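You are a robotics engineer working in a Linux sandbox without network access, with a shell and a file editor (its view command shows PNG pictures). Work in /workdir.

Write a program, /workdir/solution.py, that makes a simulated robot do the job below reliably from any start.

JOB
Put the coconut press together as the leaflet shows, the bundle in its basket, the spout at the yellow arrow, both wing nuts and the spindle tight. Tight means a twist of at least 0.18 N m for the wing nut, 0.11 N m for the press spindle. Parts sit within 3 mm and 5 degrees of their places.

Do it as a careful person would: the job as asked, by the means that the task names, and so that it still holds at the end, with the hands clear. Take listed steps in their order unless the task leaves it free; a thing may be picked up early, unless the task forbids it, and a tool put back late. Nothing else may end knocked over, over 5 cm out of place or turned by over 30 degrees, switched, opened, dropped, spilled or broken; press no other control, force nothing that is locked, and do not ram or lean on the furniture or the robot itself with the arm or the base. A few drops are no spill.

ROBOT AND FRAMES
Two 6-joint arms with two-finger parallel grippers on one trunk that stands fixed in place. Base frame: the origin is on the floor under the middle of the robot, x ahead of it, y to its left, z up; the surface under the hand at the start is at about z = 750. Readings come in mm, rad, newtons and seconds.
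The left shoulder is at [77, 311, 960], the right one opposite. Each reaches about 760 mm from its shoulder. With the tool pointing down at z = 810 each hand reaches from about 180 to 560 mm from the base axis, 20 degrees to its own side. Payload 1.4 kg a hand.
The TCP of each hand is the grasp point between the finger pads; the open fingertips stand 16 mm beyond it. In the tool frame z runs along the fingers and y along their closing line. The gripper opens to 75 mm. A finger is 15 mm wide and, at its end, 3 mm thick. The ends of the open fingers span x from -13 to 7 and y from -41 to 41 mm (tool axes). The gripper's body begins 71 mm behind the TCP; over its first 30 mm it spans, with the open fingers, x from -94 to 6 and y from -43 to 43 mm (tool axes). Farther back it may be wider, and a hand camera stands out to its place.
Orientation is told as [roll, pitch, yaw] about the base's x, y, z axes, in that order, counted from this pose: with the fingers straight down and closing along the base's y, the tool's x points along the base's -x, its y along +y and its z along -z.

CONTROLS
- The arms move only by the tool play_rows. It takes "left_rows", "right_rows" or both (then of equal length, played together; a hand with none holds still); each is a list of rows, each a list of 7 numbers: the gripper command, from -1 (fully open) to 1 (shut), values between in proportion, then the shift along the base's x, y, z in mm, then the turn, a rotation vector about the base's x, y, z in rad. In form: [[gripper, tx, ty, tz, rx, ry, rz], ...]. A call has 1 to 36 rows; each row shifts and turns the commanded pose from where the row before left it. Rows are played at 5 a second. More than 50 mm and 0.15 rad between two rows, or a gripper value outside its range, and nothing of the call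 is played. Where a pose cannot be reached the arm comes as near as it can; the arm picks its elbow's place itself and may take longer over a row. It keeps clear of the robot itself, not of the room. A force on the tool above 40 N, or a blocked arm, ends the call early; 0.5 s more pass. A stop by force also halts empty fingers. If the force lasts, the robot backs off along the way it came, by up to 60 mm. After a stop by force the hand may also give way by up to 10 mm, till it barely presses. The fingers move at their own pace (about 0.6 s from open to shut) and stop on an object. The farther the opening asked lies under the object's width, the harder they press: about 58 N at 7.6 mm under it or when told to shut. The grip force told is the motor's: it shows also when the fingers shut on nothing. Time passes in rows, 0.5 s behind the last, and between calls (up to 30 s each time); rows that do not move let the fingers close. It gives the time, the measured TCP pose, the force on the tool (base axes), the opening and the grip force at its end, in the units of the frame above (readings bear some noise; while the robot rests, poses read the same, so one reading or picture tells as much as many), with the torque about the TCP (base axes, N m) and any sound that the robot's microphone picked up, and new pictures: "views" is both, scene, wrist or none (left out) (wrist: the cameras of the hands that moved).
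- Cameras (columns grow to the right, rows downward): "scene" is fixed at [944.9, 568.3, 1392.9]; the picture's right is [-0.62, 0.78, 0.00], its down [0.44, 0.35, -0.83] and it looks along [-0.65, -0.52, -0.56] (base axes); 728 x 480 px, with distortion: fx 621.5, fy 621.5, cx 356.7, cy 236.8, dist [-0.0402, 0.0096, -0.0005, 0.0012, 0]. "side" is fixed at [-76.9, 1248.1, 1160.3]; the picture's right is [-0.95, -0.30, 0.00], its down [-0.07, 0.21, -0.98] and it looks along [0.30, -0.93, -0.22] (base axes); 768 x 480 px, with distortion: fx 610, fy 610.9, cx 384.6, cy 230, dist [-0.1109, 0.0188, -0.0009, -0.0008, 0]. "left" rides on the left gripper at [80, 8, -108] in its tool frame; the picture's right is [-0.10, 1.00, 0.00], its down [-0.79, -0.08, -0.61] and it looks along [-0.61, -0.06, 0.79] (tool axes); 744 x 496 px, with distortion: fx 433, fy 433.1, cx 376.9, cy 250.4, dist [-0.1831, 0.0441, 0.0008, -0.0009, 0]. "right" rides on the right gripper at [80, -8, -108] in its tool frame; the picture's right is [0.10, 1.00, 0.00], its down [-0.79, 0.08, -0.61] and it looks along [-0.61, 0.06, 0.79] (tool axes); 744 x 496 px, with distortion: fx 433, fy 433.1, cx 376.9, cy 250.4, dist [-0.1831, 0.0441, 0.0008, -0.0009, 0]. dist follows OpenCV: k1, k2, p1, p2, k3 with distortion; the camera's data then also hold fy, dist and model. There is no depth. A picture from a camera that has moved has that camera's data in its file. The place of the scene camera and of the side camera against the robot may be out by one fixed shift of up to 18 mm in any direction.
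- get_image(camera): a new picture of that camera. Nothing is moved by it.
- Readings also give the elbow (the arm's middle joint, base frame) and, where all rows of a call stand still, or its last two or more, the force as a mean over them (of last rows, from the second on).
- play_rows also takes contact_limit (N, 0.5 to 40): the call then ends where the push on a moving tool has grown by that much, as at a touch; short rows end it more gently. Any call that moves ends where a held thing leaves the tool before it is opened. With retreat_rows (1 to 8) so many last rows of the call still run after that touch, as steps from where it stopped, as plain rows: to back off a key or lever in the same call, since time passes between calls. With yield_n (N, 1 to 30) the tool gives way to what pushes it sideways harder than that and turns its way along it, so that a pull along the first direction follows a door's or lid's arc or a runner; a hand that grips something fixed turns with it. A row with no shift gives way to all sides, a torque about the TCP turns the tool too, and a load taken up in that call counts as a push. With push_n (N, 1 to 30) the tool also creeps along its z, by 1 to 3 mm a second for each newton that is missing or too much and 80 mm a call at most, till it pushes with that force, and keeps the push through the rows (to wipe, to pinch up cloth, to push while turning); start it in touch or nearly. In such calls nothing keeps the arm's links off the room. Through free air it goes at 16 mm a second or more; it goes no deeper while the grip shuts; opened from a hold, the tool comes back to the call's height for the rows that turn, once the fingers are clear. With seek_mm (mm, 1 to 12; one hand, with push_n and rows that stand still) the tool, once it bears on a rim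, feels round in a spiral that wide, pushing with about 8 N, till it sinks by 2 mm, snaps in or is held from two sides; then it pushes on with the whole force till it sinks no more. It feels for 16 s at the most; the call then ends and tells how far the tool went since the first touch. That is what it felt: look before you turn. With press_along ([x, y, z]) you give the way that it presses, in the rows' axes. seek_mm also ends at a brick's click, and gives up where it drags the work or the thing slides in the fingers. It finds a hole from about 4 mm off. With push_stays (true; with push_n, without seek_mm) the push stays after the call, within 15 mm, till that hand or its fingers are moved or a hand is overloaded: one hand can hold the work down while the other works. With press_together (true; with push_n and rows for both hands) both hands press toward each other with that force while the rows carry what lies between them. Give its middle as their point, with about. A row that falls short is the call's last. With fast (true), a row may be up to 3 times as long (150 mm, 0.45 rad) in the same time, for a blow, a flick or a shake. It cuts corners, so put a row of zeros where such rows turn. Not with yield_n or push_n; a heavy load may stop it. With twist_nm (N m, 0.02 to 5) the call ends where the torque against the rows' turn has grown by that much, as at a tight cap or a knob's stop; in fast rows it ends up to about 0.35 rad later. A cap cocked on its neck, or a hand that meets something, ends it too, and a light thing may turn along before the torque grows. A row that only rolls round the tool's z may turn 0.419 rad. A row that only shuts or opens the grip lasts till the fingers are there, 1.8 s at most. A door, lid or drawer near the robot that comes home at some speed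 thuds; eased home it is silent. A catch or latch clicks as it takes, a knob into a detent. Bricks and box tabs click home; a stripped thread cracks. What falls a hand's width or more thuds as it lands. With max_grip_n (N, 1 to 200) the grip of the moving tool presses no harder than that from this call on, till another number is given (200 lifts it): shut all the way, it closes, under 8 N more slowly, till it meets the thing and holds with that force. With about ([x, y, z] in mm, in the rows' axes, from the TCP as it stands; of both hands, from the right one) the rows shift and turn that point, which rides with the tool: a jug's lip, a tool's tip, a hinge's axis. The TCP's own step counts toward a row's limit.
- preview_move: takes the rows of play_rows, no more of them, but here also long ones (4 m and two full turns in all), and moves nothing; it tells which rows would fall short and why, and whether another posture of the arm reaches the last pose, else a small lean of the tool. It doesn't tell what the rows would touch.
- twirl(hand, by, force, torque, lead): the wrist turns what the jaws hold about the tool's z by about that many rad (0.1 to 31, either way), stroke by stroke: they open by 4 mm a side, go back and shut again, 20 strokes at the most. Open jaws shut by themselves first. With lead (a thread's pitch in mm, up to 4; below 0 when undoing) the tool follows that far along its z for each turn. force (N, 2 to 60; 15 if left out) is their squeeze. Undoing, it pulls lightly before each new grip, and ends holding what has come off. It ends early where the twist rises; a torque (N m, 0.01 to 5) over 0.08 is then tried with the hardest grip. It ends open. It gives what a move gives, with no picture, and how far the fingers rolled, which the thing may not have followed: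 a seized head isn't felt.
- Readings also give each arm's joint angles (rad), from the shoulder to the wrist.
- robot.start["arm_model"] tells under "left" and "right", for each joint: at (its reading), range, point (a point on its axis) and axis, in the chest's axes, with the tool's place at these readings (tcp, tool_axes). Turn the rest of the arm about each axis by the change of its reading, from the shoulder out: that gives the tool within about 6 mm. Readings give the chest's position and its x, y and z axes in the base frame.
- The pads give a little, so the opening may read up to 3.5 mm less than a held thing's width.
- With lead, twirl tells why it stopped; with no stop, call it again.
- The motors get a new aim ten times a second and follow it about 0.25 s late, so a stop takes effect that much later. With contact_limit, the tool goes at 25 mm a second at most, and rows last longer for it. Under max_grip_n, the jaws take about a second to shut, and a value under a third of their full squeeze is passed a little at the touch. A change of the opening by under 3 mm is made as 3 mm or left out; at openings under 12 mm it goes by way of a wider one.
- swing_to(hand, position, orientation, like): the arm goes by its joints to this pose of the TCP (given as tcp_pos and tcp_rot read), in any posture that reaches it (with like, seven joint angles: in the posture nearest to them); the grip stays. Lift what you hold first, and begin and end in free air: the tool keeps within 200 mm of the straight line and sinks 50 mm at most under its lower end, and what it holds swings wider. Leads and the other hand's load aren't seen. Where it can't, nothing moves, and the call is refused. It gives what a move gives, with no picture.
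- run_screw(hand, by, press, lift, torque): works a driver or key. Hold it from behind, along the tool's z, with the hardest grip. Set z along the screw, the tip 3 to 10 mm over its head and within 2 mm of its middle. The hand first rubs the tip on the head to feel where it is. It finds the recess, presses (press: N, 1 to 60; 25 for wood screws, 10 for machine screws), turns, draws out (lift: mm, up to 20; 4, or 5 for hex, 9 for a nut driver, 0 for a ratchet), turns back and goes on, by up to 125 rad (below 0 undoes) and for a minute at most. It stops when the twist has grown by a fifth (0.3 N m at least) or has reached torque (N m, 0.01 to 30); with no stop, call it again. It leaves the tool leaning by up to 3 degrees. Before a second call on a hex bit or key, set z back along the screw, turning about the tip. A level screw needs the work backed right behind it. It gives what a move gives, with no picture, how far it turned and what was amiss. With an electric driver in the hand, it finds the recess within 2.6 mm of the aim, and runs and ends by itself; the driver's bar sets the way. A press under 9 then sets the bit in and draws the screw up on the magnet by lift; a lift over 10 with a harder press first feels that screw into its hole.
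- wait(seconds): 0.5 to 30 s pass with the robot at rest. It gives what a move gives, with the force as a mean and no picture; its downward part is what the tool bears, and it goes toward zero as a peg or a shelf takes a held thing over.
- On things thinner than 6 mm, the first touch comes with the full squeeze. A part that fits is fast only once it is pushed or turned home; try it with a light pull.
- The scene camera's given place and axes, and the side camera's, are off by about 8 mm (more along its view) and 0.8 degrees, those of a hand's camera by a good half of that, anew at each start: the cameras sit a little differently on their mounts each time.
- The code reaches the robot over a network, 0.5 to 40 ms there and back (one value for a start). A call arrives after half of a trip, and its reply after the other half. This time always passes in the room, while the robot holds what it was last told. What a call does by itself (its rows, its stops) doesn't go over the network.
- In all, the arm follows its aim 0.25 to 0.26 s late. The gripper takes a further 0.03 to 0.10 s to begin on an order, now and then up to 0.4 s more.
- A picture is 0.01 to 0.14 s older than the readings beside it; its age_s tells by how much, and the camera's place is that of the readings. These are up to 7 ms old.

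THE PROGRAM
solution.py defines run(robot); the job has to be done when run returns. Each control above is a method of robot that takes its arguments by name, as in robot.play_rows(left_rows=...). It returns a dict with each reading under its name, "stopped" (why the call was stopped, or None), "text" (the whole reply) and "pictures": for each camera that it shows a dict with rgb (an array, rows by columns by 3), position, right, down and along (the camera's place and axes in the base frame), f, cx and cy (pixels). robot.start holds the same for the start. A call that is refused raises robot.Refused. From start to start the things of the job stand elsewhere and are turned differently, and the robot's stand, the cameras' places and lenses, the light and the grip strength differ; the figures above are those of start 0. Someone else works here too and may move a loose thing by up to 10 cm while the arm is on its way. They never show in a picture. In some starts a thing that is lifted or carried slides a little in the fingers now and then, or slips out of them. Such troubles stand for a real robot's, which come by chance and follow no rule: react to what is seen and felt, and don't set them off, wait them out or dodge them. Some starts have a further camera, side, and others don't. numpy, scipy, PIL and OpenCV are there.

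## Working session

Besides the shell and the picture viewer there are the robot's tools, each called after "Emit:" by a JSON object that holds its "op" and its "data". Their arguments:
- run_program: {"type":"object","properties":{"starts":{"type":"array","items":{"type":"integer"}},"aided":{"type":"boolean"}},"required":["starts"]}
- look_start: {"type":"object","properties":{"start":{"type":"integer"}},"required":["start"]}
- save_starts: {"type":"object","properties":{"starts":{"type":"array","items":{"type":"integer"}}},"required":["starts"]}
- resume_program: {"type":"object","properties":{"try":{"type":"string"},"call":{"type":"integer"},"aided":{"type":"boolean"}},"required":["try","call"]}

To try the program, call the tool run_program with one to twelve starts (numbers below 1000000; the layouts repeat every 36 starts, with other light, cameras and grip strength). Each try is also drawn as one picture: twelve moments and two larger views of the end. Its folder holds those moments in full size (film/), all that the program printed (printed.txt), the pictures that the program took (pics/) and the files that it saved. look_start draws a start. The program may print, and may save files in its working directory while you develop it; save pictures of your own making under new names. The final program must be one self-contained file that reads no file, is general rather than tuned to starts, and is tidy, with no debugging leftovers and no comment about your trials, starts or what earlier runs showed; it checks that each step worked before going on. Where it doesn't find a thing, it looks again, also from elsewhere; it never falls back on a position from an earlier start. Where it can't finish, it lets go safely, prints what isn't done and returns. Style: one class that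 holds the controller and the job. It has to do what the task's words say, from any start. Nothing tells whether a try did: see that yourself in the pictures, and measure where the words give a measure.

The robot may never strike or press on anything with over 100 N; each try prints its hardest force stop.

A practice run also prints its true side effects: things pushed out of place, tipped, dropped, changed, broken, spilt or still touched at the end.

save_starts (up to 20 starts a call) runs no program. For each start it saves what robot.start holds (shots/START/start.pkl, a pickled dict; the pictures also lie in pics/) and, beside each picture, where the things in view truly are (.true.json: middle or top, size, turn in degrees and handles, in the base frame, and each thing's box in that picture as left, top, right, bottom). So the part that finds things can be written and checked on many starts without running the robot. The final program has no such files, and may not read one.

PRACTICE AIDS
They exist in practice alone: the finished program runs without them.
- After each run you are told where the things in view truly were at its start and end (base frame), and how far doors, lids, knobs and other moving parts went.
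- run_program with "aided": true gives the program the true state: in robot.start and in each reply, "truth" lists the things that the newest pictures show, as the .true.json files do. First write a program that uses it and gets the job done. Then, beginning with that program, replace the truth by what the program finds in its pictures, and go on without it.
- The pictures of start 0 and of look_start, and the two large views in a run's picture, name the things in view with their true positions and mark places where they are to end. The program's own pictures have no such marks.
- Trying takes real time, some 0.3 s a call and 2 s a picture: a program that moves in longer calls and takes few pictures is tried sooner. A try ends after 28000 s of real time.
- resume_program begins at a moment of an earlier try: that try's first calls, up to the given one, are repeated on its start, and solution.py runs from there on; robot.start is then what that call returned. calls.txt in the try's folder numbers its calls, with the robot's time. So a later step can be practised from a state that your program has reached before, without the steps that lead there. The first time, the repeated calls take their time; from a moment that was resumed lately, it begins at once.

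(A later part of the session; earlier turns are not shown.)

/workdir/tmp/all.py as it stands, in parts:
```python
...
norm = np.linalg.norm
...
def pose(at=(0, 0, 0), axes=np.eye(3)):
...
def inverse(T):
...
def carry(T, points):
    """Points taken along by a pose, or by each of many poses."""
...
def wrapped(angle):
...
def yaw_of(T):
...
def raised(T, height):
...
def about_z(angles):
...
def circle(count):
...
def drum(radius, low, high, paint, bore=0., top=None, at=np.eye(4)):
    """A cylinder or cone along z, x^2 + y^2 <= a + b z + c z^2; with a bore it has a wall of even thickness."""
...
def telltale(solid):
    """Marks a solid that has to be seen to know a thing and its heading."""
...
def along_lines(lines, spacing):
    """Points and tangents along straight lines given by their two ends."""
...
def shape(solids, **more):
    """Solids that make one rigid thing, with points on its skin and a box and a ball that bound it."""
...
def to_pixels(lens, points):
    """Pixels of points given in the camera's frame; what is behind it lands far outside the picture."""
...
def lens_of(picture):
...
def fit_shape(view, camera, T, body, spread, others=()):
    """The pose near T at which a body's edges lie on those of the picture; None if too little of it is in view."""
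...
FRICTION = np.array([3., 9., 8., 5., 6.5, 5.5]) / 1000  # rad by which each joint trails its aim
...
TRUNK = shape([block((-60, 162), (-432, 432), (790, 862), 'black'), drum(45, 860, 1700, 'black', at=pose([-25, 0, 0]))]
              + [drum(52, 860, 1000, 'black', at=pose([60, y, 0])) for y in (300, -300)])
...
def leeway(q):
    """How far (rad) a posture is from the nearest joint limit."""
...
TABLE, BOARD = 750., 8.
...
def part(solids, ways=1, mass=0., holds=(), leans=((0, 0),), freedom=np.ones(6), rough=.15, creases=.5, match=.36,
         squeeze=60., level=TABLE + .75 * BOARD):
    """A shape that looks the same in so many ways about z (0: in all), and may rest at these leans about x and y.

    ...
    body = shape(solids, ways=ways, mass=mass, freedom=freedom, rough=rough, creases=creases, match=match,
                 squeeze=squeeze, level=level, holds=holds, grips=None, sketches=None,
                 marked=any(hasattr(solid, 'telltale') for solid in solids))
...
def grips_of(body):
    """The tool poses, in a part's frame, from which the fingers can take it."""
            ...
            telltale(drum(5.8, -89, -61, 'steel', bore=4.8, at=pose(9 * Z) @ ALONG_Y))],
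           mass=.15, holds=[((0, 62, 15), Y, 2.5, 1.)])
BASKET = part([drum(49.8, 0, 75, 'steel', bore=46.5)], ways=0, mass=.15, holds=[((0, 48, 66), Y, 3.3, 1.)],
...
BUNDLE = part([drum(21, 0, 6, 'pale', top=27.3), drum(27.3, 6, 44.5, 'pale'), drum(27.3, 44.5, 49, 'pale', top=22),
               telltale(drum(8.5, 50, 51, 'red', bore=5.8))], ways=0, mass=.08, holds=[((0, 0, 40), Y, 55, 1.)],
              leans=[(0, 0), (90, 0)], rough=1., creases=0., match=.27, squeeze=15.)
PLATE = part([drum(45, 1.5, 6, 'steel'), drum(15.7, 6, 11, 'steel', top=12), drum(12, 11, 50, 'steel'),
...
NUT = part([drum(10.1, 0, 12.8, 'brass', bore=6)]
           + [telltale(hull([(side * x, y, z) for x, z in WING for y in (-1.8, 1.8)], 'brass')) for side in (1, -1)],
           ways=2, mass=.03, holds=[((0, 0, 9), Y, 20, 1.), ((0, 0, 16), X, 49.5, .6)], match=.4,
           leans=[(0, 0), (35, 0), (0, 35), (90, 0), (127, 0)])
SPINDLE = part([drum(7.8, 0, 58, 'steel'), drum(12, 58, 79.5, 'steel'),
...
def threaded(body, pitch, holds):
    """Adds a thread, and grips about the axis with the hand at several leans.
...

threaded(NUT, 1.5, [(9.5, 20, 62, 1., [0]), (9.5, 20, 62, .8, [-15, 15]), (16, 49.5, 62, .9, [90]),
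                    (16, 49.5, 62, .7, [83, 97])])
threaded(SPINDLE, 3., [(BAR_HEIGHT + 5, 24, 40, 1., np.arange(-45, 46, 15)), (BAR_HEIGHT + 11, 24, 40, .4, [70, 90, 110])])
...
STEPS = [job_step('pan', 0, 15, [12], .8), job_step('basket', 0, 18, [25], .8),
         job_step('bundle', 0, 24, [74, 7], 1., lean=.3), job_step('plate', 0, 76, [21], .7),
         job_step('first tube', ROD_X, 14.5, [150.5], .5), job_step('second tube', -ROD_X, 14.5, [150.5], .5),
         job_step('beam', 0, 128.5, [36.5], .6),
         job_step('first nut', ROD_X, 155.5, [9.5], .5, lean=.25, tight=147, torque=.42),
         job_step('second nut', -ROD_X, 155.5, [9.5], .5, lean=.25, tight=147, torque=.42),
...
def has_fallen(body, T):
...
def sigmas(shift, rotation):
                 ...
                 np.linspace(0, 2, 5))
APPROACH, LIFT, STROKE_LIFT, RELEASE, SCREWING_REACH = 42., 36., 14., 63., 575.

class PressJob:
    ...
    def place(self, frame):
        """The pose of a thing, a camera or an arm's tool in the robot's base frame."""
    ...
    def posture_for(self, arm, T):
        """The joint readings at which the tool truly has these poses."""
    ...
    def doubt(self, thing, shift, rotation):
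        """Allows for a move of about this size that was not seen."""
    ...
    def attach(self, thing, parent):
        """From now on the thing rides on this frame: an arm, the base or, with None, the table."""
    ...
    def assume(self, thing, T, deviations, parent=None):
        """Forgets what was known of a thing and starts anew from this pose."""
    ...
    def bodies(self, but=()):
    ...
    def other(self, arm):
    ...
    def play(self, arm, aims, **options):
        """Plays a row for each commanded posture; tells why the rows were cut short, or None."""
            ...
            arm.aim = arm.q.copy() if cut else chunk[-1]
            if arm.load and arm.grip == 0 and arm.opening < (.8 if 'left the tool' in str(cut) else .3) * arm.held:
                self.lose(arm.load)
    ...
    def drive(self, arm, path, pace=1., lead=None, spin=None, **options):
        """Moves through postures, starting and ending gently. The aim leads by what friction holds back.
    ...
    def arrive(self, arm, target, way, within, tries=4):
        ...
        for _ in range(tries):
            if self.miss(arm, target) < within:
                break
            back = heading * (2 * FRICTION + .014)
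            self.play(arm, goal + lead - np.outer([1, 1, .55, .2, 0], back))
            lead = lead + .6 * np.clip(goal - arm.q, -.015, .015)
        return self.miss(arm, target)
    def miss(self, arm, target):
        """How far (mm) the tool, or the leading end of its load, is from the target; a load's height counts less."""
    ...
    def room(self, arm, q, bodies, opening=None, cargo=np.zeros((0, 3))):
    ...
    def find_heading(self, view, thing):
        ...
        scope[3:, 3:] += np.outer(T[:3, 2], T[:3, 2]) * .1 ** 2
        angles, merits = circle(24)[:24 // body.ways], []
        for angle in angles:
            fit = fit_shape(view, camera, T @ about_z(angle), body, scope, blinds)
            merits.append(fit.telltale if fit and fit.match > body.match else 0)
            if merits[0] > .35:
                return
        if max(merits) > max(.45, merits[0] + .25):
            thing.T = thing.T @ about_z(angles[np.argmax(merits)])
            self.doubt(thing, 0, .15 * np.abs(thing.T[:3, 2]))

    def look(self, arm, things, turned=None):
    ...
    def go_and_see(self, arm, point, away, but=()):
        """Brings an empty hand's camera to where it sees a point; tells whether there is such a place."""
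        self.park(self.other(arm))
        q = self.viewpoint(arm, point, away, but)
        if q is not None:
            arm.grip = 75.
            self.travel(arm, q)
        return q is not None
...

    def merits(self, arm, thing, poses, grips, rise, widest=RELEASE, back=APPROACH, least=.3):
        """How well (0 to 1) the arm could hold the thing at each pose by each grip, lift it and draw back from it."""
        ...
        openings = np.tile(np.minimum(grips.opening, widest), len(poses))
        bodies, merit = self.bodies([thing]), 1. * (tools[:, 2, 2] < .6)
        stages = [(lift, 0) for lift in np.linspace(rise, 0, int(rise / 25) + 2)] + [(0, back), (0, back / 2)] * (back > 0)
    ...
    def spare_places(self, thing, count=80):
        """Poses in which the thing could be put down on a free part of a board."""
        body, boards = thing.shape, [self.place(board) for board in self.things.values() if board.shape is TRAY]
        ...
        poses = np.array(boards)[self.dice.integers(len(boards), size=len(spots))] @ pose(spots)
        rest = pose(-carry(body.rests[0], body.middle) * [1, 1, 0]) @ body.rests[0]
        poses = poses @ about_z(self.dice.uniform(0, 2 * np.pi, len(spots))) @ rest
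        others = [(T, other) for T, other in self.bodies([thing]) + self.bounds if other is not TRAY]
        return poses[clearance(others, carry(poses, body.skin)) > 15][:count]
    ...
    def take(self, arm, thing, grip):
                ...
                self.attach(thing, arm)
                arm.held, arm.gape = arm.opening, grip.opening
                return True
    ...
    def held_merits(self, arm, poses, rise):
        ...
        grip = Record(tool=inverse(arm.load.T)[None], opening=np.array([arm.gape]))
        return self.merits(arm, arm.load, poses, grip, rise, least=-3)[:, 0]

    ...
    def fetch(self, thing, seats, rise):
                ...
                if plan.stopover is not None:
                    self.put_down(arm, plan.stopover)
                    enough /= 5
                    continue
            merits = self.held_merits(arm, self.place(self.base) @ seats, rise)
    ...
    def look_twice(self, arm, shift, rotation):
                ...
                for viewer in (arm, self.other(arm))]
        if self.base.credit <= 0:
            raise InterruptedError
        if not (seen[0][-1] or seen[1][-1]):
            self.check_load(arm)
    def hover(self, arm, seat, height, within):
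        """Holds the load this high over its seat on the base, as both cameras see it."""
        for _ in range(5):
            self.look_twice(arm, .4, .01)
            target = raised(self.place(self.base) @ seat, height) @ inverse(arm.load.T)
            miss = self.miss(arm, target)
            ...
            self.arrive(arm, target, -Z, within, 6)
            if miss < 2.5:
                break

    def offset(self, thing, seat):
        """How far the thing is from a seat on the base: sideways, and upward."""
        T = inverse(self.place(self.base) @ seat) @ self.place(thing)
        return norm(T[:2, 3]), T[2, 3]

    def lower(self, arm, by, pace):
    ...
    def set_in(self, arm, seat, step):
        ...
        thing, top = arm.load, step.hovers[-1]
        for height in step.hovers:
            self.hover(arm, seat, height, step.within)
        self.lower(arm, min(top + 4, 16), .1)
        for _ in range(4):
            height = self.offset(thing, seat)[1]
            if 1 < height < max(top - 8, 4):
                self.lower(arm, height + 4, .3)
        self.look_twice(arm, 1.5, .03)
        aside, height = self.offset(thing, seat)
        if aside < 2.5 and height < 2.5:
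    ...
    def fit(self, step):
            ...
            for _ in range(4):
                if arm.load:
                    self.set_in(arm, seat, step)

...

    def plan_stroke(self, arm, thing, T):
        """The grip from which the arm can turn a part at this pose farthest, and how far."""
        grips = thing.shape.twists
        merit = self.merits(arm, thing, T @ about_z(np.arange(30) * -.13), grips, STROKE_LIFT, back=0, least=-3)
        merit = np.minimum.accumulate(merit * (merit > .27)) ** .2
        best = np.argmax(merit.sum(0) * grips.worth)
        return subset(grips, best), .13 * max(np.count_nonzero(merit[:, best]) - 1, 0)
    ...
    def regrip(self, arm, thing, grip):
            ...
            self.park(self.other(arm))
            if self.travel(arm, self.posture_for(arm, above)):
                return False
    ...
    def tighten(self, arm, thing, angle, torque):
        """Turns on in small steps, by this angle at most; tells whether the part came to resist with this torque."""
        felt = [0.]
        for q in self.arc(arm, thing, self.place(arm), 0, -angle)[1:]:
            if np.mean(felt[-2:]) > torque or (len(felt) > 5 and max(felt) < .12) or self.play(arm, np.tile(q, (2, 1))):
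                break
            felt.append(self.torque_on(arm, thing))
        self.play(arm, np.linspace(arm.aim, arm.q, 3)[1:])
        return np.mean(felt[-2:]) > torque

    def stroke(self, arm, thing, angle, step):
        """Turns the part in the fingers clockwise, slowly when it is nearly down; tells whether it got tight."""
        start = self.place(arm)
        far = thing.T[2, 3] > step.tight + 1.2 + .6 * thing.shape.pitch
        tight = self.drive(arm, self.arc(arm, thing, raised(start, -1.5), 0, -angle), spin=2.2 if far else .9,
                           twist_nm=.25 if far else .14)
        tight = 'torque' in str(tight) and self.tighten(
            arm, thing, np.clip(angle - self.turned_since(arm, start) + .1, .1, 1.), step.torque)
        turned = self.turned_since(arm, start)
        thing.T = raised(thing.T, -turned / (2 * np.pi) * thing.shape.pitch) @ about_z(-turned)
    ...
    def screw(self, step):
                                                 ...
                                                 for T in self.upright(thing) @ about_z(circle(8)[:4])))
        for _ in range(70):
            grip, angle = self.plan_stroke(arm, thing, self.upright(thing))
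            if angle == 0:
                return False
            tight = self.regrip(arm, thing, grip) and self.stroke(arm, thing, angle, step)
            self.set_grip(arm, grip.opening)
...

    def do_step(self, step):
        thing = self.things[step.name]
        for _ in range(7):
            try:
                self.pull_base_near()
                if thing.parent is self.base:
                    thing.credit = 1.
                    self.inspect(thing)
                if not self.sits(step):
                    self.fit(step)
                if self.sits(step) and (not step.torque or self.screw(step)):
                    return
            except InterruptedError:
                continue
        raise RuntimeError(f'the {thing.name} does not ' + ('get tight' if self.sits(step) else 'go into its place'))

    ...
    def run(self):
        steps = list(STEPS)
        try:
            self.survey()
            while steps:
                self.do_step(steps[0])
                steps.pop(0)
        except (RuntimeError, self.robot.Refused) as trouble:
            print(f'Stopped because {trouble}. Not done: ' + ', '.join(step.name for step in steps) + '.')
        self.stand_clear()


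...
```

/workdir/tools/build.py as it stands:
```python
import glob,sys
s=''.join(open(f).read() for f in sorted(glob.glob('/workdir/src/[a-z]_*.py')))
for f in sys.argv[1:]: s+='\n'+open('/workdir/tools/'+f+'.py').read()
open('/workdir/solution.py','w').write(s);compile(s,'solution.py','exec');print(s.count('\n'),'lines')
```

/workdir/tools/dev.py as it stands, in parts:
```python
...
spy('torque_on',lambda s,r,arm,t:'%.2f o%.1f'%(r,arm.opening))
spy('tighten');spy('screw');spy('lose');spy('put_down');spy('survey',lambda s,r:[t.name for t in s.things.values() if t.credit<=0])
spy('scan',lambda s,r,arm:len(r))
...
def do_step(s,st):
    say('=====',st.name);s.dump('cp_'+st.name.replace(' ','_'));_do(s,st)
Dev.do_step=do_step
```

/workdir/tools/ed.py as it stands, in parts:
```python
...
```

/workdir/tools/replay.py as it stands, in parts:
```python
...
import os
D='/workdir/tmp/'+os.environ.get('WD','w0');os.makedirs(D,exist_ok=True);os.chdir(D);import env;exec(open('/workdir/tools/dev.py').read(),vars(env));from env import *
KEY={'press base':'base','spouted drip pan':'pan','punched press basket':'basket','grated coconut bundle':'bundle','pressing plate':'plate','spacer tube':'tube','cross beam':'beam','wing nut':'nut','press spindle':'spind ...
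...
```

```bash
cd /workdir/tools; cat > /tmp/p1.py <<'EOF'
import sys; sys.path.insert(0,'/workdir/tools')
from ed import ed
ed('d_parts',
"""         squeeze=60., level=TABLE + .75 * BOARD):""","""         squeeze=60., level=TABLE + .75 * BOARD, elbow_room=.3):""",
"""                 squeeze=squeeze, level=level, holds=holds, grips=None, sketches=None,""",
"""                 squeeze=squeeze, level=level, elbow_room=elbow_room, holds=holds, grips=None, sketches=None,""",
"mass=.15, holds=[((0, 62, 15), Y, 2.5, 1.)])","mass=.15, holds=[((0, 62, 15), Y - .18 * Z, 2.5, 1.)])",
"""               telltale(drum(8.5, 50, 51, 'red', bore=5.8))], ways=0, mass=.08, holds=[((0, 0, 40), Y, 55, 1.)],
              leans=[(0, 0), (90, 0)], rough=1., creases=0., match=.27, squeeze=15.)""",
"""               telltale(drum(8.5, 50, 51, 'red', bore=5.8))], ways=0, mass=.08, leans=[(0, 0), (90, 0)],
              holds=[((0, 0, 40), Y, 55, 1.), ((0, 0, 43), Y, 55, .6)], rough=1., creases=0., match=.27, squeeze=15.,
              elbow_room=-2.5)""",
"""           ways=2, mass=.03, holds=[((0, 0, 9), Y, 20, 1.), ((0, 0, 16), X, 49.5, .6)], match=.4,
           leans=[(0, 0), (35, 0), (0, 35), (90, 0), (127, 0)])""",
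"""           ways=2, mass=.03, match=.4, leans=[(0, 0), (35, 0), (0, 35), (90, 0), (127, 0)],
           holds=[((0, 0, 9), Y, 20, 1.), ((0, 0, 16), X, 49.5, .6)] + [((0, y, 6.4), Z, 12.8, .5) for y in (7.5, -7.5)])""",
"""threaded(NUT, 1.5, [(9.5, 20, 62, 1., [0]), (9.5, 20, 62, .8, [-15, 15]), (16, 49.5, 62, .9, [90]),
                    (16, 49.5, 62, .7, [83, 97])])""",
"""threaded(NUT, 1.5, [(9.5, 20, 62, 1., [0]), (9.5, 20, 62, .8, [-15, 15]), (9.5, 20, 62, .5, [-28, 28]),
                    (16, 49.5, 62, .9, [90]), (16, 49.5, 62, .7, [83, 97])])""")
ed('f_belief',"42., 36., 14., 63., 575.","42., 36., 14., 61., 575.")
ed('g_move',
"""            if arm.load and arm.grip == 0 and arm.opening < (.8 if 'left the tool' in str(cut) else .3) * arm.held:""",
"""            if arm.load and arm.grip == 0 and ('left the tool' in str(cut) or arm.opening < max(.3 * arm.held - 1, .6)):""",
"""            if self.miss(arm, target) < within:
                break
            back = heading * (2 * FRICTION + .014)
            self.play(arm, goal + lead - np.outer([1, 1, .55, .2, 0], back))
""","""            back = np.outer([1, 1, .55, .2, 0], heading * (2 * FRICTION + .014))
            if not within < self.miss(arm, target) < 15 or self.play(arm, goal + lead - back):
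                break
""")
ed('h_look',
"""        angles, merits = circle(24)[:24 // body.ways], []
        for angle in angles:
            fit = fit_shape(view, camera, T @ about_z(angle), body, scope, blinds)
            merits.append(fit.telltale if fit and fit.match > body.match else 0)
            if merits[0] > .35:
                return
        if max(merits) > max(.45, merits[0] + .25):
            thing.T = thing.T @ about_z(angles[np.argmax(merits)])
            self.doubt(thing, 0, .15 * np.abs(thing.T[:3, 2]))
""","""        best, heading = .45, 0.
        for angle in circle(24)[:24 // body.ways]:
            fit = fit_shape(view, camera, T @ about_z(angle), body, scope, blinds)
            merit = fit.telltale + .25 * (angle == 0) if fit and fit.match > body.match else 0
            if merit > best:
                best, heading = merit, yaw_of(inverse(T) @ fit.T)
            if angle == 0 and merit > .6:
                break
        if abs(heading) > .03:
            thing.T = thing.T @ about_z(heading)
            self.doubt(thing, 0, min(abs(heading), .15) * np.abs(thing.T[:3, 2]))
""")
ed('i_grasp',
"""widest=RELEASE, back=APPROACH, least=.3):""","""widest=RELEASE, back=APPROACH, grace=0.):""",
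"""        bodies, merit = self.bodies([thing]), 1. * (tools[:, 2, 2] < .6)""",
"""        bodies, merit, least = self.bodies([thing]), 1. * (tools[:, 2, 2] < .6), thing.shape.elbow_room - grace""",
"rise, least=-3)[:, 0]","rise, grace=3.3)[:, 0]",
"arm.held, arm.gape = arm.opening, grip.opening","arm.held, arm.gape = min(arm.opening, grip.width), grip.opening",
'''        """Poses in which the thing could be put down on a free part of a board."""''',
'''        """Poses in which the thing could be put down on a free part of a board; one that lies need not stand yet."""''',
"""        rest = pose(-carry(body.rests[0], body.middle) * [1, 1, 0]) @ body.rests[0]
        poses = poses @ about_z(self.dice.uniform(0, 2 * np.pi, len(spots))) @ rest
""","""        rests, now = body.rests[:1], self.place(thing)
        if has_fallen(body, now):
            rests = body.rests[~has_fallen(body, body.rests) | (np.abs(body.rests[:, 2, 2] - now[2, 2]) < .3)]
        rests = self.dice.choice((rests[:, None] @ about_z(circle(body.ways or 12))).reshape(-1, 4, 4), len(spots))
        rests = pose(-carry(rests, [body.middle])[:, 0] * [1, 1, 0]) @ rests
        poses = poses @ about_z(self.dice.uniform(0, 2 * np.pi, len(spots))) @ rests
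""",
"""                    self.put_down(arm, plan.stopover)
                    enough /= 5
""","""                    self.put_down(arm, plan.stopover)
                    enough /= 5
""")
ed('j_fit',
'''        """Holds the load this high over its seat on the base, as both cameras see it."""
        for _ in range(5):
            self.look_twice(arm, .4, .01)
''','''        """Holds the load this high over its seat, as both cameras see it; tells whether the grip allows that."""
        for _ in range(5):
            self.look_twice(arm, .4, .01)
            if not self.can_seat(arm, seat):
                return False
''',
"""            if miss < 2.5:
                break

""","""            if miss < 2.5:
                break
        return True

    def can_seat(self, arm, seat):
        return arm.load is not None and self.held_merits(arm, (self.place(self.base) @ seat)[None], LIFT)[0] > 0

""",
"""        for height in step.hovers:
            self.hover(arm, seat, height, step.within)
        self.lower(arm, min(top + 4, 16), .1)
        for _ in range(4):
            height = self.offset(thing, seat)[1]
            if 1 < height < max(top - 8, 4):
                self.lower(arm, height + 4, .3)
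        self.look_twice(arm, 1.5, .03)
""","""        if all(self.hover(arm, seat, height, step.within) for height in step.hovers):
            self.lower(arm, min(top + 4, 16), .1)
            for _ in range(4):
                height = self.offset(thing, seat)[1]
                if 1 < height < max(top - 8, 4):
                    self.lower(arm, height + 4, .3)
            self.look_twice(arm, 1.5, .03)
""",
"""                if arm.load:
                    self.set_in""","""                if self.can_seat(arm, seat):
                    self.set_in""",
"""        if self.base.credit <= 0:
            raise InterruptedError
        if not (seen""","""        if seen[0][0] is False and not seen[1][0] and self.base.credit < .6:
            raise InterruptedError
        if not (seen""")
ed('k_screw',
"back=0, least=-3)","back=0, grace=3.3)",
'''    def plan_stroke(self, arm, thing, T):
        """The grip from which the arm can turn a part at this pose farthest, and how far."""
''','''    def plan_stroke(self, arm, thing, T, loose=True):
        """The grip from which the arm can turn a part at this pose farthest, and how far.

        A grip across the tips of the wings is shunned unless the part is sure to be loose."""
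''',
"np.argmax(merit.sum(0) * grips.worth)","np.argmax(merit.sum(0) * grips.worth * np.where(loose | (grips.width < 40), 1, .2))",
"""        felt = [0.]
        for q in self.arc(arm, thing, self.place(arm), 0, -angle)[1:]:
            if np.mean(felt[-2:]) > torque or (len(felt) > 5 and max(felt) < .12) or self.play(arm, np.tile(q, (2, 1))):
                break
            felt.append(self.torque_on(arm, thing))
        self.play(arm, np.linspace(arm.aim, arm.q, 3)[1:])
        return np.mean(felt[-2:]) > torque
""","""        felt, tight = [0.], False
        for q in self.arc(arm, thing, self.place(arm), 0, -angle)[1:]:
            if tight or (len(felt) > 5 and max(felt) < .12) or self.play(arm, np.tile(q, (2, 1))):
                break
            felt.append(self.torque_on(arm, thing))
            tight = max(np.mean(felt[-2:]), .75 * felt[-1]) > torque
        self.play(arm, np.linspace(arm.aim, arm.q, 3)[1:])
        return tight
""",
"""    def stroke(self, arm, thing, angle, step):""","""    def stroke(self, arm, thing, angle, loose, torque):""",
"""        far = thing.T[2, 3] > step.tight + 1.2 + .6 * thing.shape.pitch
        tight = self.drive(arm, self.arc(arm, thing, raised(start, -1.5), 0, -angle), spin=2.2 if far else .9,
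                           twist_nm=.25 if far else .14)
        tight = 'torque' in str(tight) and self.tighten(
            arm, thing, np.clip(angle - self.turned_since(arm, start) + .1, .1, 1.), step.torque)
""","""        cut = self.drive(arm, self.arc(arm, thing, raised(start, -1.5), 0, -angle), spin=2.2 if loose else .9,
                         twist_nm=.25 if loose else .14)
        tight = ('torque' in str(cut) or self.torque_on(arm, thing) > .22) and self.tighten(
            arm, thing, np.clip(angle - self.turned_since(arm, start) + .1, .2, 1.), torque)
""",
"""        for _ in range(70):
            grip, angle = self.plan_stroke(arm, thing, self.upright(thing))
""","""        self.park(self.other(arm))
        for _ in range(70):
            loose = thing.T[2, 3] > step.tight + 1.2 + .6 * thing.shape.pitch
            grip, angle = self.plan_stroke(arm, thing, self.upright(thing), loose)
""",
"self.stroke(arm, thing, angle, step)","self.stroke(arm, thing, angle, loose, step.torque)",
"""            self.park(self.other(arm))
            if self.travel(arm, self.posture_for(arm, above)):""","""            if self.travel(arm, self.posture_for(arm, above)):""")
EOF
python3 /tmp/p1.py && python3 build.py dev full; grep -n "TEXT" ../runs/025_start2[457]/log.txt | sed 's/.*TEXT//' | cut -c1-110 | sed 's/[0-9.]\+/N/g' | sort | uniq -c | sort -rn | head; python3 - <<'EOF'
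import json
d=json.load(open('/workdir/shots/0/pics/000_scene.true.json')) if __import__('os').path.exists('/workdir/shots/0/pics/000_scene.true.json') else None
print(str(d)[:900])
EOF
```

```text
1820 lines
      6  play_rows stopped in row N (right hand): the torque grew by the amount asked; the commanded pose is now the m
      6  play_rows right hand out of reach, approached as far as the arm can: row N (row N: the arm would meet the oth
      4  play_rows stopped in row N (left hand): the torque grew by the amount asked; the commanded pose is now the me
      3  play_rows the right forearm leant on something, up to N N
      3  play_rows right hand out of reach, approached as far as the arm can: row N (row N: the arm would meet the o
      2  play_rows stopped in row N (right hand): the torque grew by the amount asked; the commanded pose is now the 
      1  play_rows stopped in row N (right hand): the held thing left the tool; the commanded pose is now the measured
      1  play_rows stopped in row N (left hand): the torque grew by the amount asked; the commanded pose is now the m
      1  play_rows stopped in row N (left hand): the held thing left the tool; the commanded pose is now the measured 
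      1  play_rows stopped in row N (left hand): the force on the tool passed its limit at N N (the readings are from
{'time_s': 0.0, 'things': [{'name': 'press base', 'centre': [390.0, 26.0, 830.0], 'size': [210.0, 150.0, 161.0], 'yaw': 18.0, 'tilt': 0, 'foot_top_z': [750.0, 911.0], 'box': [235, 194, 374, 362]}, {'name': 'spouted drip pan', 'centre': [469.0, 241.0, 770.0], 'size': [128.0, 153.0, 24.0], 'yaw': -70.0, 'tilt': 0, 'foot_top_z': [758.0, 782.0], 'box': [337, 352, 437, 445]}, {'name': 'punched press basket', 'centre': [294.0, 282.0, 795.0], 'size': [100.0, 100.0, 75.0], 'yaw': 101.0, 'tilt': 0, 'foot_top_z': [758.0, 833.0], 'box': [448, 278, 524, 365]}, {'name': 'grated coconut bundle', 'centre': [225.0, 395.0, 784.0], 'size': [56.0, 56.0, 52.0], 'yaw': -132.0, 'tilt': 0, 'foot_top_z': [758.0, 810.0], 'box': [556, 309, 601, 358]}, {'name': 'pressing plate', 'centre': [405.0, 471.0, 783.0], 'size': [90.0, 90.0, 51.0], 'yaw': 98.0, 'tilt': 10, 'foot_top_z': [749.0, 816.0], 'box': [536, 420, 612
```

```bash
cd /workdir; grep -n -B4 -A4 "left the tool" runs/025_start2[457]/log.txt | grep -v " see " | cut -c1-260 | head -30
```

```text
runs/025_start25/log.txt-132-  53  117.5 take left pan => (True, 'F[ 1.6 -2.2  4.9] M[0.64 0.43 0.15] o5.4', '[4.2 -1.1 2.5 0.6 1.0 -1.0]') cpu0.4
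runs/025_start25/log.txt-134-  55  119.4 check_load left => lean 13.8 o2.6 cpu0.2
runs/025_start25/log.txt-135-  56  127.8 lose pan => None cpu0.0
runs/025_start25/log.txt:136:  57  128.3 TEXT play_rows stopped in row 1 (left hand): the held thing left the tool; the commanded pose is now the measured one
runs/025_start25/log.txt:137:  57  128.3 travel l [352.  48. 835.] stopped in row 1 (left hand): the held thing left the tool; the commanded pose is now the measured one err [49.7 -371.4 -204.5 1.1 -32.1 -155.3] cpu0.1
runs/025_start25/log.txt-138-  58  131.6 travel r [419. -79. 923.]  err [1.4 1.2 -0.0 0.4 -0.4 -0.1] cpu0.1
--
runs/025_start27/log.txt-957- 536  884.9 regrip right first nut => True yaw -90 lean 34 o48.6 [0.4 1.1 -4.7 1.5 -0.2 0.2] [85.4 -1.0 147.1 -] y79.9 l0.4 cpu0.2
runs/025_start27/log.txt:958: 537  887.7 TEXT play_rows stopped in row 6 (right hand): the held thing left the tool; the commanded pose is now the measured one
runs/025_start27/log.txt-959- 537  887.7 stroke right first nut first nut => False 119 F[-0.2  0.5  0.1] M[-0.05 -0.02 -0.17] o9.6 cpu0.0
```

```bash
cd /workdir; sed -n 128,160p runs/025_start25/log.txt | cut -c1-200
```

```text
  49  112.5  see l pan True m0.61 w265 t0.27 [-0.6 0.3 -1.3 -0.1 -0.4 -0.1] -> [474.4 268.3 758.4] y172.6 l0.1
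  51  114.6  see l pan True m0.61 w266 t0.12 [0.4 1.8 -1.1 -0.2 -0.1 -0.3] -> [474.6 269.8 757.6] y172.3 l0.1
  51  114.6   miss [0.1 -3.3 1.8 0.1 0.2 -0.0] [-6. 10. -5. -9. -4. -3.]
  52  116.0   miss [-1.4 -2.1 0.1 0.1 0.1 0.1] [-10.  -2.   9. -10. -11. -13.]
  53  117.5 take left pan => (True, 'F[ 1.6 -2.2  4.9] M[0.64 0.43 0.15] o5.4', '[4.2 -1.1 2.5 0.6 1.0 -1.0]') cpu0.4
  55  119.4  see l pan True m0.62 w278 t0.12 [4.9 -5.4 -10.4 -13.8 -3.8 0.6] -> [477.6 264.4 781.9] y173.3 l13.8
  55  119.4 check_load left => lean 13.8 o2.6 cpu0.2
  56  127.8 lose pan => None cpu0.0
  57  128.3 TEXT play_rows stopped in row 1 (left hand): the held thing left the tool; the commanded pose is now the measured one
  57  128.3 travel l [352.  48. 835.] stopped in row 1 (left hand): the held thing left the tool; the commanded pose is now the measured one err [49.7 -371.4 -204.5 1.1 -32.1 -155.3] cpu0.1
  58  131.6 travel r [419. -79. 923.]  err [1.4 1.2 -0.0 0.4 -0.4 -0.1] cpu0.1
  59  131.6  see r base True m0.58 w366 t0.35 [-2.5 -0.9 3.1 0.0 0.7 0.0] -> [398.1  -4.1 750. ] y20.6 l0.0
  59  131.6  see r first board True m0.95 w98 t0.00 [-0.2 6.1 -2.4 -0.5 0.1 -0.1] -> [397.6 312.9 750. ] y-2.1 l0.0
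  59  131.6  see r second board True m0.93 w81 t0.00 [-0.2 0.1 -0.2 -0.2 -0.0 -0.2] -> [ 356.6 -281.5  750. ] y0.3 l0.0
  59  131.6  see r plate True m0.54 w33 t0.00 [-0.9 -1.5 -0.7 0.6 -0.1 0.4] -> [415.5 394.1 758.6] y-112.2 l0.4
  59  131.6  see r first tube True m0.91 w37 t0.00 [-1.4 -2.4 -0.0 -0.4 0.6 -2.1] -> [ 448.  -257.2  757.6] y-54.1 l0.5
  59  131.6  see r spindle True m0.62 w39 t0.00 [-1.4 1.0 -1.4 -0.1 -0.9 -0.8] -> [ 453.3 -299.1  762.5] y92.3 l85.6
  59  131.6 scan right => 3 cpu1.0
  59  131.6   NEW r pan True m0.79 w265 t0.66 [1.3 -3.1 14.5 3.2 -3.0 -1.7] -> [404.3   1.6 769.6] y20.4 l4.5
  60  138.1 travel l [ 304.  402. 1045.]  err [-0.1 1.0 1.4 0.2 -0.1 0.0] cpu0.1
  61  140.2 travel r [400. -41. 887.]  err [-1.7 2.0 -4.1 0.1 1.1 -0.2] cpu0.1
  62  140.2  see r base True m0.79 w260 t0.24 [-0.5 -0.3 1.0 -0.0 -0.1 0.1] -> [398.5  -3.9 750. ] y20.7 l0.0
  62  140.2  see r first board True m0.94 w107 t0.00 [-0.4 6.2 -1.8 -0.1 -0.1 0.0] -> [397.3 313.  750. ] y-2.0 l0.0
  62  140.2  see r second board True m0.88 w83 t0.00 [0.3 0.4 0.5 0.0 -0.0 0.0] -> [ 356.6 -281.2  750. ] y0.3 l0.0
  62  140.2  see r second tube True m0.93 w67 t0.00 [1.7 -0.3 -0.4 -0.0 -0.5 -3.9] -> [ 448.7 -195.7  756.6] y45.4 l0.4
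  62  140.2  see r pan True m0.75 w260 t0.47 [0.2 -0.0 0.3 -0.1 -0.0 0.1] -> [404.4   1.7 769.7] y20.5 l4.4
  62  140.2 plan_grip pan => left m0.77 tcp[-17. -60.  26.] z[ 0.26  0.07 -0.96] x[-0.96 -0.08 -0.26] stopNone cpu0.4
  63  144.2 travel r [ 293. -416. 1047.]  err [0.7 1.4 0.6 0.6 -0.1 0.1] cpu0.1
  64  148.4 travel l [397. -66. 836.]  err [-0.9 -1.5 3.3 -0.4 -0.0 -0.0] cpu0.1
  65  148.4  see l base True m0.76 w294 t0.29 [0.7 0.8 1.6 -0.2 0.1 0.2] -> [398.4  -3.7 750. ] y20.7 l0.0
  65  148.4  see l first board True m0.90 w26 t0.00 [-0.5 7.9 -2.4 -0.1 -0.3 0.3] -> [397.  313.4 750. ] y-2.0 l0.0
  65  148.4  see l second board True m0.87 w113 t0.00 [-0.3 0.1 -0.1 -0.1 -0.1 -0.1] -> [ 356.7 -281.   750. ] y0.3 l0.0
  65  148.4  see l first tube True m0.91 w34 t0.00 [0.5 -0.0 -0.1 0.1 -0.1 0.1] -> [ 448.5 -256.4  756.9] y-53.0 l0.5
```

```bash
cd /workdir/tools; cat > /tmp/p2.py <<'EOF'
import sys; sys.path.insert(0,'/workdir/tools')
from ed import ed
ed('l_job',
"""    def do_step(self, step):
""",'''    def look_in_seat(self, step):
        """Looks at a part that is on the press, or that was lost over its seat and may have fallen into it."""
        thing = self.things[step.name]
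        middle = carry(self.place(self.base) @ step.seats[0], thing.shape.middle)
        if thing.parent is None and thing.last is not None and norm((thing.last - middle)[:2]) < 20:
            if thing.credit <= 0:
                self.assume(thing, step.seats[0], sigmas(3, .05), self.base)
            self.attach(thing, self.base)
        if thing.parent is self.base:
            thing.credit = 1.
            self.inspect(thing)

    def do_step(self, step):
''',
"""            try:
                self.pull_base_near()
                if thing.parent is self.base:
                    thing.credit = 1.
                    self.inspect(thing)
""","""            with suppress(InterruptedError, self.robot.Refused):
                self.pull_base_near()
                self.look_in_seat(step)
""",
"""            except InterruptedError:
                continue
""","",
"""        steps = list(STEPS)
        try:
            self.survey()
            while steps:
                self.do_step(steps[0])
                steps.pop(0)
        except (RuntimeError, self.robot.Refused) as trouble:
            print(f'Stopped because {trouble}. Not done: ' + ', '.join(step.name for step in steps) + '.')
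        self.stand_clear()
""","""        done = []
        try:
            self.survey()
            for step in STEPS:
                self.do_step(step)
                done.append(step.name)
            self.inspect(self.base)
        except (RuntimeError, self.robot.Refused) as trouble:
            print(f'Stopped because {trouble}.')
        undone = [step.name for step in STEPS if step.name not in done or not self.sits(step)]
        print('Not done: ' + ', '.join(undone) + '.' if undone else 'The press is together and tight.')
        self.stand_clear()
""")
ed('tools/dev.py',
"""    say('=====',st.name);s.dump('cp_'+st.name.replace(' ','_'));_do(s,st)
""","""    say('=====',st.name);s.dump('cp_'+st.name.replace(' ','_'))
    try: _do(s,st)
    finally: tell(s)
def tell(s):
    T=s.robot.truth
    if 'press base' in T:
        b=T['press base'][0];B=inverse(pose([*b['centre'][:2],750])@about_z(np.radians(b['yaw'])));o=''
        for n,L in T.items():
            for t in L:
                p=carry(B,t.get('centre',[0,0,0]))
                if norm(p[:2])<110 and n!='press base': o+=' %s%s y%.0f t%.0f'%(n.split()[-1],p.round().astype(int),np.degrees(wrapped(np.radians(t['yaw']-b['yaw']))),t['tilt'])
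        say('TRUTH',b['centre'],b['yaw'],' '.join(o.split()))
""",
"""spy('tighten');spy('screw');spy('lose');""","""spy('tighten');spy('screw');spy('lose',lambda s,r,t:[(x['centre'],x['tilt']) for n,L in s.robot.truth.items() if t.name.split()[-1] in n for x in L]);""")
EOF
python3 /tmp/p2.py && python3 build.py dev full; cp ../runs/024_start12/belief.pkl ../tmp/belief12.pkl; for s in 24 25 27; do cp ../runs/025_start$s/cp_pan.pkl ../tmp/belief$s.pkl; done; (WD=w0 timeout 560 python3 mock.py 0 1 7 10 12 20 2>&1 | cut -c1-300 &  WD=w1 timeout 560 python3 mock.py 21 25 2 3 4 6 2>&1 | cut -c1-300; wait) | head -50
```

```text
1842 lines
The press is together and tight.
0 t872 cpu52 pics184  pan:l0.76 bas:l0.97 bun:l0.41 pla:l0.99 tub:r0.68 tub:r0.90 bea:r0.72 nut:r0.24> nut:l0.62 nut:r0.47 spi:r0.19> spi:r0.40 [15, 8, 14]
Stopped because no hand can take the second nut.
Not done: second nut, spindle.
1 t433 cpu33 pics117  pan:r0.49 bas:r0.97 bun:l0.51 pla:l0.97 tub:r0.90 tub:r0.78 bea:r0.78 nut:l0.53 [8, 0]
The press is together and tight.
7 t886 cpu40 pics185  pan:l0.51 bas:l0.98 bun:l0.35 pla:l0.93 tub:r0.63 tub:r0.63 bea:l0.29 nut:r0.37 nut:r0.24> nut:l0.60 spi:r0.07> spi:r0.32 [15, 8, 15]
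Stopped because no hand can take the spindle.
Not done: spindle.
10 t680 cpu30 pics152  pan:l0.76 bas:l0.90 bun:l0.31 pla:l0.90 tub:r0.63 tub:r0.78 bea:r0.70 nut:r0.37 nut:r0.14> nut:r0.28 [16, 8, 0]
The press is together and tight.
12 t778 cpu43 pics171  pan:r0.52 bas:l0.97 bun:l0.43 pla:l1.00 tub:r0.90 tub:r0.90 bea:r0.44 nut:r0.46 nut:r0.67 spi:r0.20> spi:l0.40 [8, 9, 13]
The press is together and tight.
20 t876 cpu34 pics179  pan:l0.78 bas:l0.97 bun:l0.50 pla:l0.97 tub:r0.78 tub:l0.63 bea:l0.62 nut:r0.43 nut:l0.15> nut:l0.23 spi:r0.10 [16, 8, 14]
The press is together and tight.
21 t949 cpu38 pics190  pan:l0.38 bas:l0.98 bun:l0.38 pla:l0.81 tub:r0.63 tub:r0.78 bea:r0.33 nut:r0.24> nut:l0.50 nut:r0.29 spi:r0.18> spi:r0.40 [16, 10, 17]
The press is together and tight.
25 t861 cpu91 pics183  pan:l0.44 bas:l0.97 bun:l0.29> bun:r0.41 pla:l0.97 tub:r0.78 tub:r0.90 bea:r0.78 nut:l0.51 nut:r0.47 spi:r0.18> spi:r0.40 [15, 8, 13]
The press is together and tight.
2 t759 cpu48 pics163  pan:l0.71 bas:l0.97 bun:l0.41 pla:l0.99 tub:r0.90 tub:l0.78 bea:r0.72 nut:r0.76 nut:l0.60 spi:r0.12 [8, 8, 12]
The press is together and tight.
3 t864 cpu48 pics183  pan:r0.59 bas:r0.91 bun:l0.28> bun:r0.56 pla:l0.78 tub:r0.78 tub:r0.90 bea:r0.60 nut:r0.21> nut:r0.43 nut:r0.40 spi:r0.29 [15, 8, 13]
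The press is together and tight.
4 t850 cpu54 pics183  pan:l0.28 bas:l0.97 bun:l0.21> bun:l0.28 pla:l0.90 tub:r0.90 tub:r0.78 bea:r0.78 nut:r0.63 nut:r0.45 spi:r0.06> spi:r0.40 [8, 15, 13]
The press is together and tight.
6 t855 cpu48 pics180  pan:r0.17 bas:r0.97 bun:r0.25> bun:r0.50 pla:l0.78 tub:r0.84 tub:r0.90 bea:r0.27 nut:r0.43 nut:r0.20 spi:r0.00> spi:r0.49 [11, 8, 14]
```

```bash
cd /workdir/tools; python3 build.py dev full; tail -45 ../src/l_job.py; cat t2.py | head -30; ps aux | grep -c mock
```

```text
1842 lines
        middle = carry(self.place(self.base) @ step.seats[0], thing.shape.middle)
        if thing.parent is None and thing.last is not None and norm((thing.last - middle)[:2]) < 20:
            if thing.credit <= 0:
                self.assume(thing, step.seats[0], sigmas(3, .05), self.base)
            self.attach(thing, self.base)
        if thing.parent is self.base:
            thing.credit = 1.
            self.inspect(thing)

    def do_step(self, step):
        thing = self.things[step.name]
        for _ in range(7):
            with suppress(InterruptedError, self.robot.Refused):
                self.pull_base_near()
                self.look_in_seat(step)
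                if not self.sits(step):
                    self.fit(step)
                if self.sits(step) and (not step.torque or self.screw(step)):
                    return
        raise RuntimeError(f'the {thing.name} does not ' + ('get tight' if self.sits(step) else 'go into its place'))

    def stand_clear(self):
        for arm in self.arms:
            with suppress(InterruptedError):
                if arm.load:
                    self.put_down(arm)
            self.park(arm)

    def run(self):
        done = []
        try:
            self.survey()
            for step in STEPS:
                self.do_step(step)
                done.append(step.name)
            self.inspect(self.base)
        except (RuntimeError, self.robot.Refused) as trouble:
            print(f'Stopped because {trouble}.')
        undone = [step.name for step in STEPS if step.name not in done or not self.sits(step)]
        print('Not done: ' + ', '.join(undone) + '.' if undone else 'The press is together and tight.')
        self.stand_clear()


def run(robot):
    PressJob(robot).run()
from t import *
for s in (1,10,20):
    j,st=setup(s,'first nut');t=j.things['second nut'];g=grips_of(NUT);T=j.place(t)
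    print(s,T[:3,3].round(),'z',T[:3,2],'x',T[:3,0],'low %.1f'%carry(T,NUT.skin)[:,2].min(),len(g.tool))
    for arm in j.arms:
        tools=T@g.tool;q=j.posture_for(arm,tools);q2=j.posture_for(arm,tools@pose(-APPROACH*Z));k=np.flatnonzero((leeway(q)>.03)&(leeway(q2)>.03))
        if len(k)==0: continue
        r=np.array([j.room(arm,q[[i]],j.bodies([t]),g.opening[i])[0] for i in k])
        for i in np.argsort(-r)[:2]: print('  ',arm.name,len(k),'room %.1f'%r[i],'w',g.width[k[i]],'z',tools[k[i]][:3,2],'y',tools[k[i]][:3,1])
1
```

```bash
cd /workdir/tools; cat > t2.py <<'EOF'
from t import *
for s,step,name in ((1,'second nut','second nut'),(10,'spindle','spindle'),(6,'spindle','spindle')):
    j,st=setup(s,step);t=j.things[name];g=grips_of(t.shape);T=j.place(t)
    print(s,T[:3,3].round(),'z',T[:3,2],'x',T[:3,0],'low %.1f'%carry(T,t.shape.skin)[:,2].min(),len(g.tool),'base',j.base.T[:3,3].round(),round(57.3*yaw_of(j.base.T)))
    print('   truth',[(x['centre'],x['yaw'],x['tilt']) for x in truth.things(s) if name.split()[-1] in x['name']])
    for arm in j.arms:
        tools=T@g.tool;q=j.posture_for(arm,tools);q2=j.posture_for(arm,tools@pose(-APPROACH*Z));q3=j.posture_for(arm,raised(tools,LIFT));k=np.flatnonzero((leeway(q)>-.1))
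        if len(k)==0: continue
        r=np.array([j.room(arm,q[[i]],j.bodies([t]),g.opening[i])[0] for i in k])
        for i in np.argsort(-r)[:6]: print('  ',arm.name,len(k),'room %.1f'%r[i],'w',g.width[k[i]],'z',tools[k[i]][:3,2],'y',tools[k[i]][:3,1],'lee',np.array([leeway(a[k[i]]) for a in (q,q2,q3)]),q[k[i]],'%.1f'%j.room(arm,q2[[k[i]]],j.bodies([t]),g.opening[k[i]])[0])
EOF
python3 t2.py | head -50
```

```text
1 [ 181. -367.  760.] z [-0.01 -0.01  1.  ] x [-0.62 -0.79 -0.01] low 759.4 312 base [357. -35. 750.] -85
   truth [([243.0, 351.0, 784.0], -161.0, 0), ([293.0, -266.0, 770.0], 88.0, 0), ([183.0, -366.0, 770.0], 52.0, 0), ([324.0, -328.0, 769.0], -92.0, 0), ([336.0, 315.0, 754.0], -81.0, 0), ([650.0, 17.0, 883.0], -92.0, 0)]
   left 32 room -43.4 w 12.8 z [-0.34 -0.94 -0.01] y [-0.01 -0.01  1.  ] lee [0.3  0.15 0.32] [ 1.31  1.49  1.28 -1.2   0.98 -1.6 ] -33.7
   left 32 room -47.6 w 20.0 z [-0.58 -0.74 -0.32] y [ 0.79 -0.62 -0.  ] lee [0.08 0.24 0.13] [ 1.2   1.5   0.57  0.07  0.64 -0.51] -34.8
   left 32 room -52.7 w 20.0 z [-0.58 -0.74 -0.32] y [ 0.79 -0.62 -0.  ] lee [-0.02  0.25  0.05] [ 1.21  1.56  0.47  0.11  0.65 -0.51] -40.0
   left 32 room -63.3 w 12.8 z [-0.14 -0.99 -0.01] y [-0.01 -0.01  1.  ] lee [0.33 0.17 0.33] [ 1.37  1.53  1.2  -1.15  1.25 -1.6 ] -57.8
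   left 32 room -73.4 w 12.8 z [-0.14 -0.99 -0.01] y [-0.01 -0.01  1.  ] lee [0.26 0.09 0.28] [ 1.39  1.48  1.34 -1.24  1.27 -1.6 ] -68.6
   left 32 room -73.7 w 49.5 z [ 0.78 -0.61 -0.11] y [0.62 0.79 0.01] lee [0.1  0.03 0.1 ] [ 1.6   1.43  0.96 -0.65  2.53  0.11] -70.1
   right 81 room -7.3 w 49.5 z [-0.46  0.37 -0.81] y [0.62 0.79 0.01] lee [0.55 0.38 0.43] [-0.6   0.69  2.15  0.95  1.5   0.06] 4.0
   right 81 room -8.2 w 20.0 z [-0.36 -0.45 -0.82] y [-0.79  0.62  0.  ] lee [0.5  0.6  0.51] [ 0.19  0.54  2.5   0.61  1.94 -0.6 ] 4.4
   right 81 room -9.5 w 49.5 z [-0.58  0.47 -0.67] y [0.62 0.79 0.01] lee [0.37 0.2  0.27] [-0.61  0.89  1.97  1.13  1.5   0.05] 9.3
   right 81 room -11.4 w 49.5 z [-0.31  0.26 -0.91] y [0.62 0.79 0.01] lee [0.67 0.55 0.59] [-0.6   0.48  2.33  0.77  1.51  0.08] -1.5
   right 81 room -11.6 w 49.5 z [-0.46  0.37 -0.81] y [0.62 0.79 0.01] lee [0.58 0.41 0.46] [-0.6   0.69  2.18  0.92  1.5   0.06] -1.6
   right 81 room -12.3 w 49.5 z [-0.58  0.47 -0.67] y [0.62 0.79 0.01] lee [0.4  0.23 0.3 ] [-0.6   0.89  2.01  1.1   1.5   0.05] 3.2
10 [ 553. -417.  760.] z [ 0.94 -0.31  0.13] x [ 0.32  0.95 -0.06] low 752.8 530 base [483. -29. 750.] -15
   truth [([591.0, -427.0, 769.0], 71.0, 86)]
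   right 60 room -0.5 w 15.6 z [ 0.39 -0.19 -0.9 ] y [ 0.32  0.95 -0.06] lee [0.67 0.77 0.62] [-0.24  1.01  1.16  0.5   1.62  0.17] 19.0
   right 60 room -0.8 w 15.6 z [ 0.21 -0.13 -0.97] y [ 0.32  0.95 -0.06] lee [ 0.1   0.17 -0.06] [-0.24  1.29  0.59  1.01  1.6   0.18] 19.6
   right 60 room -1.2 w 15.6 z [ 0.56 -0.24 -0.79] y [ 0.32  0.95 -0.06] lee [1.05 1.16 1.02] [-0.23  0.86  1.54  0.06  1.63  0.16] 20.4
   right 60 room -1.7 w 15.6 z [ 0.39 -0.19 -0.9 ] y [ 0.32  0.95 -0.06] lee [0.74 0.83 0.69] [-0.23  0.98  1.23  0.47  1.62  0.17] 21.7
   right 60 room -2.1 w 15.6 z [ 0.21 -0.13 -0.97] y [ 0.32  0.95 -0.06] lee [-0.09  0.05 -0.22] [-0.24  1.39  0.4   1.09  1.6   0.18] 14.6
   right 60 room -2.2 w 15.6 z [ 0.21 -0.13 -0.97] y [ 0.32  0.95 -0.06] lee [0.28 0.33 0.19] [-0.24  1.2   0.77  0.92  1.6   0.19] 23.3
6 [ 550. -546.  765.] z [ 0.8   0.6  -0.07] x [-0.59  0.8   0.08] low 747.5 530 base [ 439. -106.  750.] -57
   truth [([578.0, -531.0, 767.0], 126.0, 97)]
   right 100 room 2.5 w 15.6 z [ 0.31  0.32 -0.9 ] y [ 0.59 -0.8  -0.08] lee [0.16 0.19 0.16] [-0.65  1.3   0.72  1.08  1.17  1.87] 30.0
   right 100 room 2.1 w 15.6 z [ 0.45  0.42 -0.79] y [ 0.59 -0.8  -0.08] lee [0.18 0.24 0.18] [-0.7   1.28  0.88  0.9   0.96  1.85] 13.1
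   right 100 room 2.1 w 15.6 z [ 0.45  0.42 -0.79] y [-0.59  0.8   0.08] lee [ 0.08  0.07 -0.04] [-0.57  1.32  0.57  1.07  0.98 -1.13] 30.0
   right 100 room 1.3 w 15.6 z [ 0.58  0.5  -0.64] y [-0.59  0.8   0.08] lee [0.38 0.37 0.34] [-0.63  1.21  0.87  0.81  0.78 -1.12] 25.9
   right 100 room 0.5 w 15.6 z [ 0.31  0.32 -0.9 ] y [ 0.59 -0.8  -0.08] lee [0.1  0.09 0.06] [-0.6   1.37  0.59  1.11  1.17  1.93] 30.0
   right 100 room 0.4 w 15.6 z [ 0.45  0.42 -0.79] y [-0.59  0.8   0.08] lee [-0.1  -0.07 -0.23] [-0.54  1.41  0.39  1.13  0.99 -1.08] 30.0
```

```bash
cd /workdir/tools; cat > /tmp/p3.py <<'EOF'
import sys; sys.path.insert(0,'/workdir/tools')
from ed import ed
ed('i_grasp',
"""        taking = [self.merits(arm, thing, here, grips, lift, 75)[0] * grips.worth for arm in self.arms]
""","""        for grace in (0, 3, 6, 10):
            taking = [self.merits(arm, thing, here, grips, lift, 75, grace=grace)[0] * grips.worth for arm in self.arms]
            if np.max(taking) > .04:
                break
""")
EOF
grep -q "for grace in" ../src/i_grasp.py || python3 /tmp/p3.py; python3 build.py dev full; cat > t3.py <<'EOF'
from replay import *
j=J[0]=Dev(Spy(Fake(1)));ims=[]
for f in sorted(glob.glob('/workdir/runs/023_start1/s0*.pkl')):
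    pic,h=j.load(f);arm=getattr(j,h);im=cv2.imdecode(pic['rgb'],1);C=j.place(arm.camera)
    p=to_pixels(lens_of(pic),carry(inverse(C),along_lines(TRUNK.solids[0].creases,6)[0]))
    n=to_pixels(lens_of(pic),carry(inverse(C),[183,-366,770]))
    if h=='right' and 0<n[0]<744 and 0<n[1]<496:
        for x in p: cv2.circle(im,tuple(x.astype(int)),1,(0,255,0),-1)
        ims.append(im)
print(len(ims));cv2.imwrite('/workdir/tmp/a.png',np.hstack(ims[:2]))
EOF
python3 t3.py
```

```text
1845 linesTraceback (most recent call last):
  File "/workdir/tools/t3.py", line 4, in <module>
    pic,h=j.load(f);arm=getattr(j,h);im=cv2.imdecode(pic['rgb'],1);C=j.place(arm.camera)
          ~~~~~~^^^
  File "<string>", line 34, in load
KeyError: 'bounds'
```

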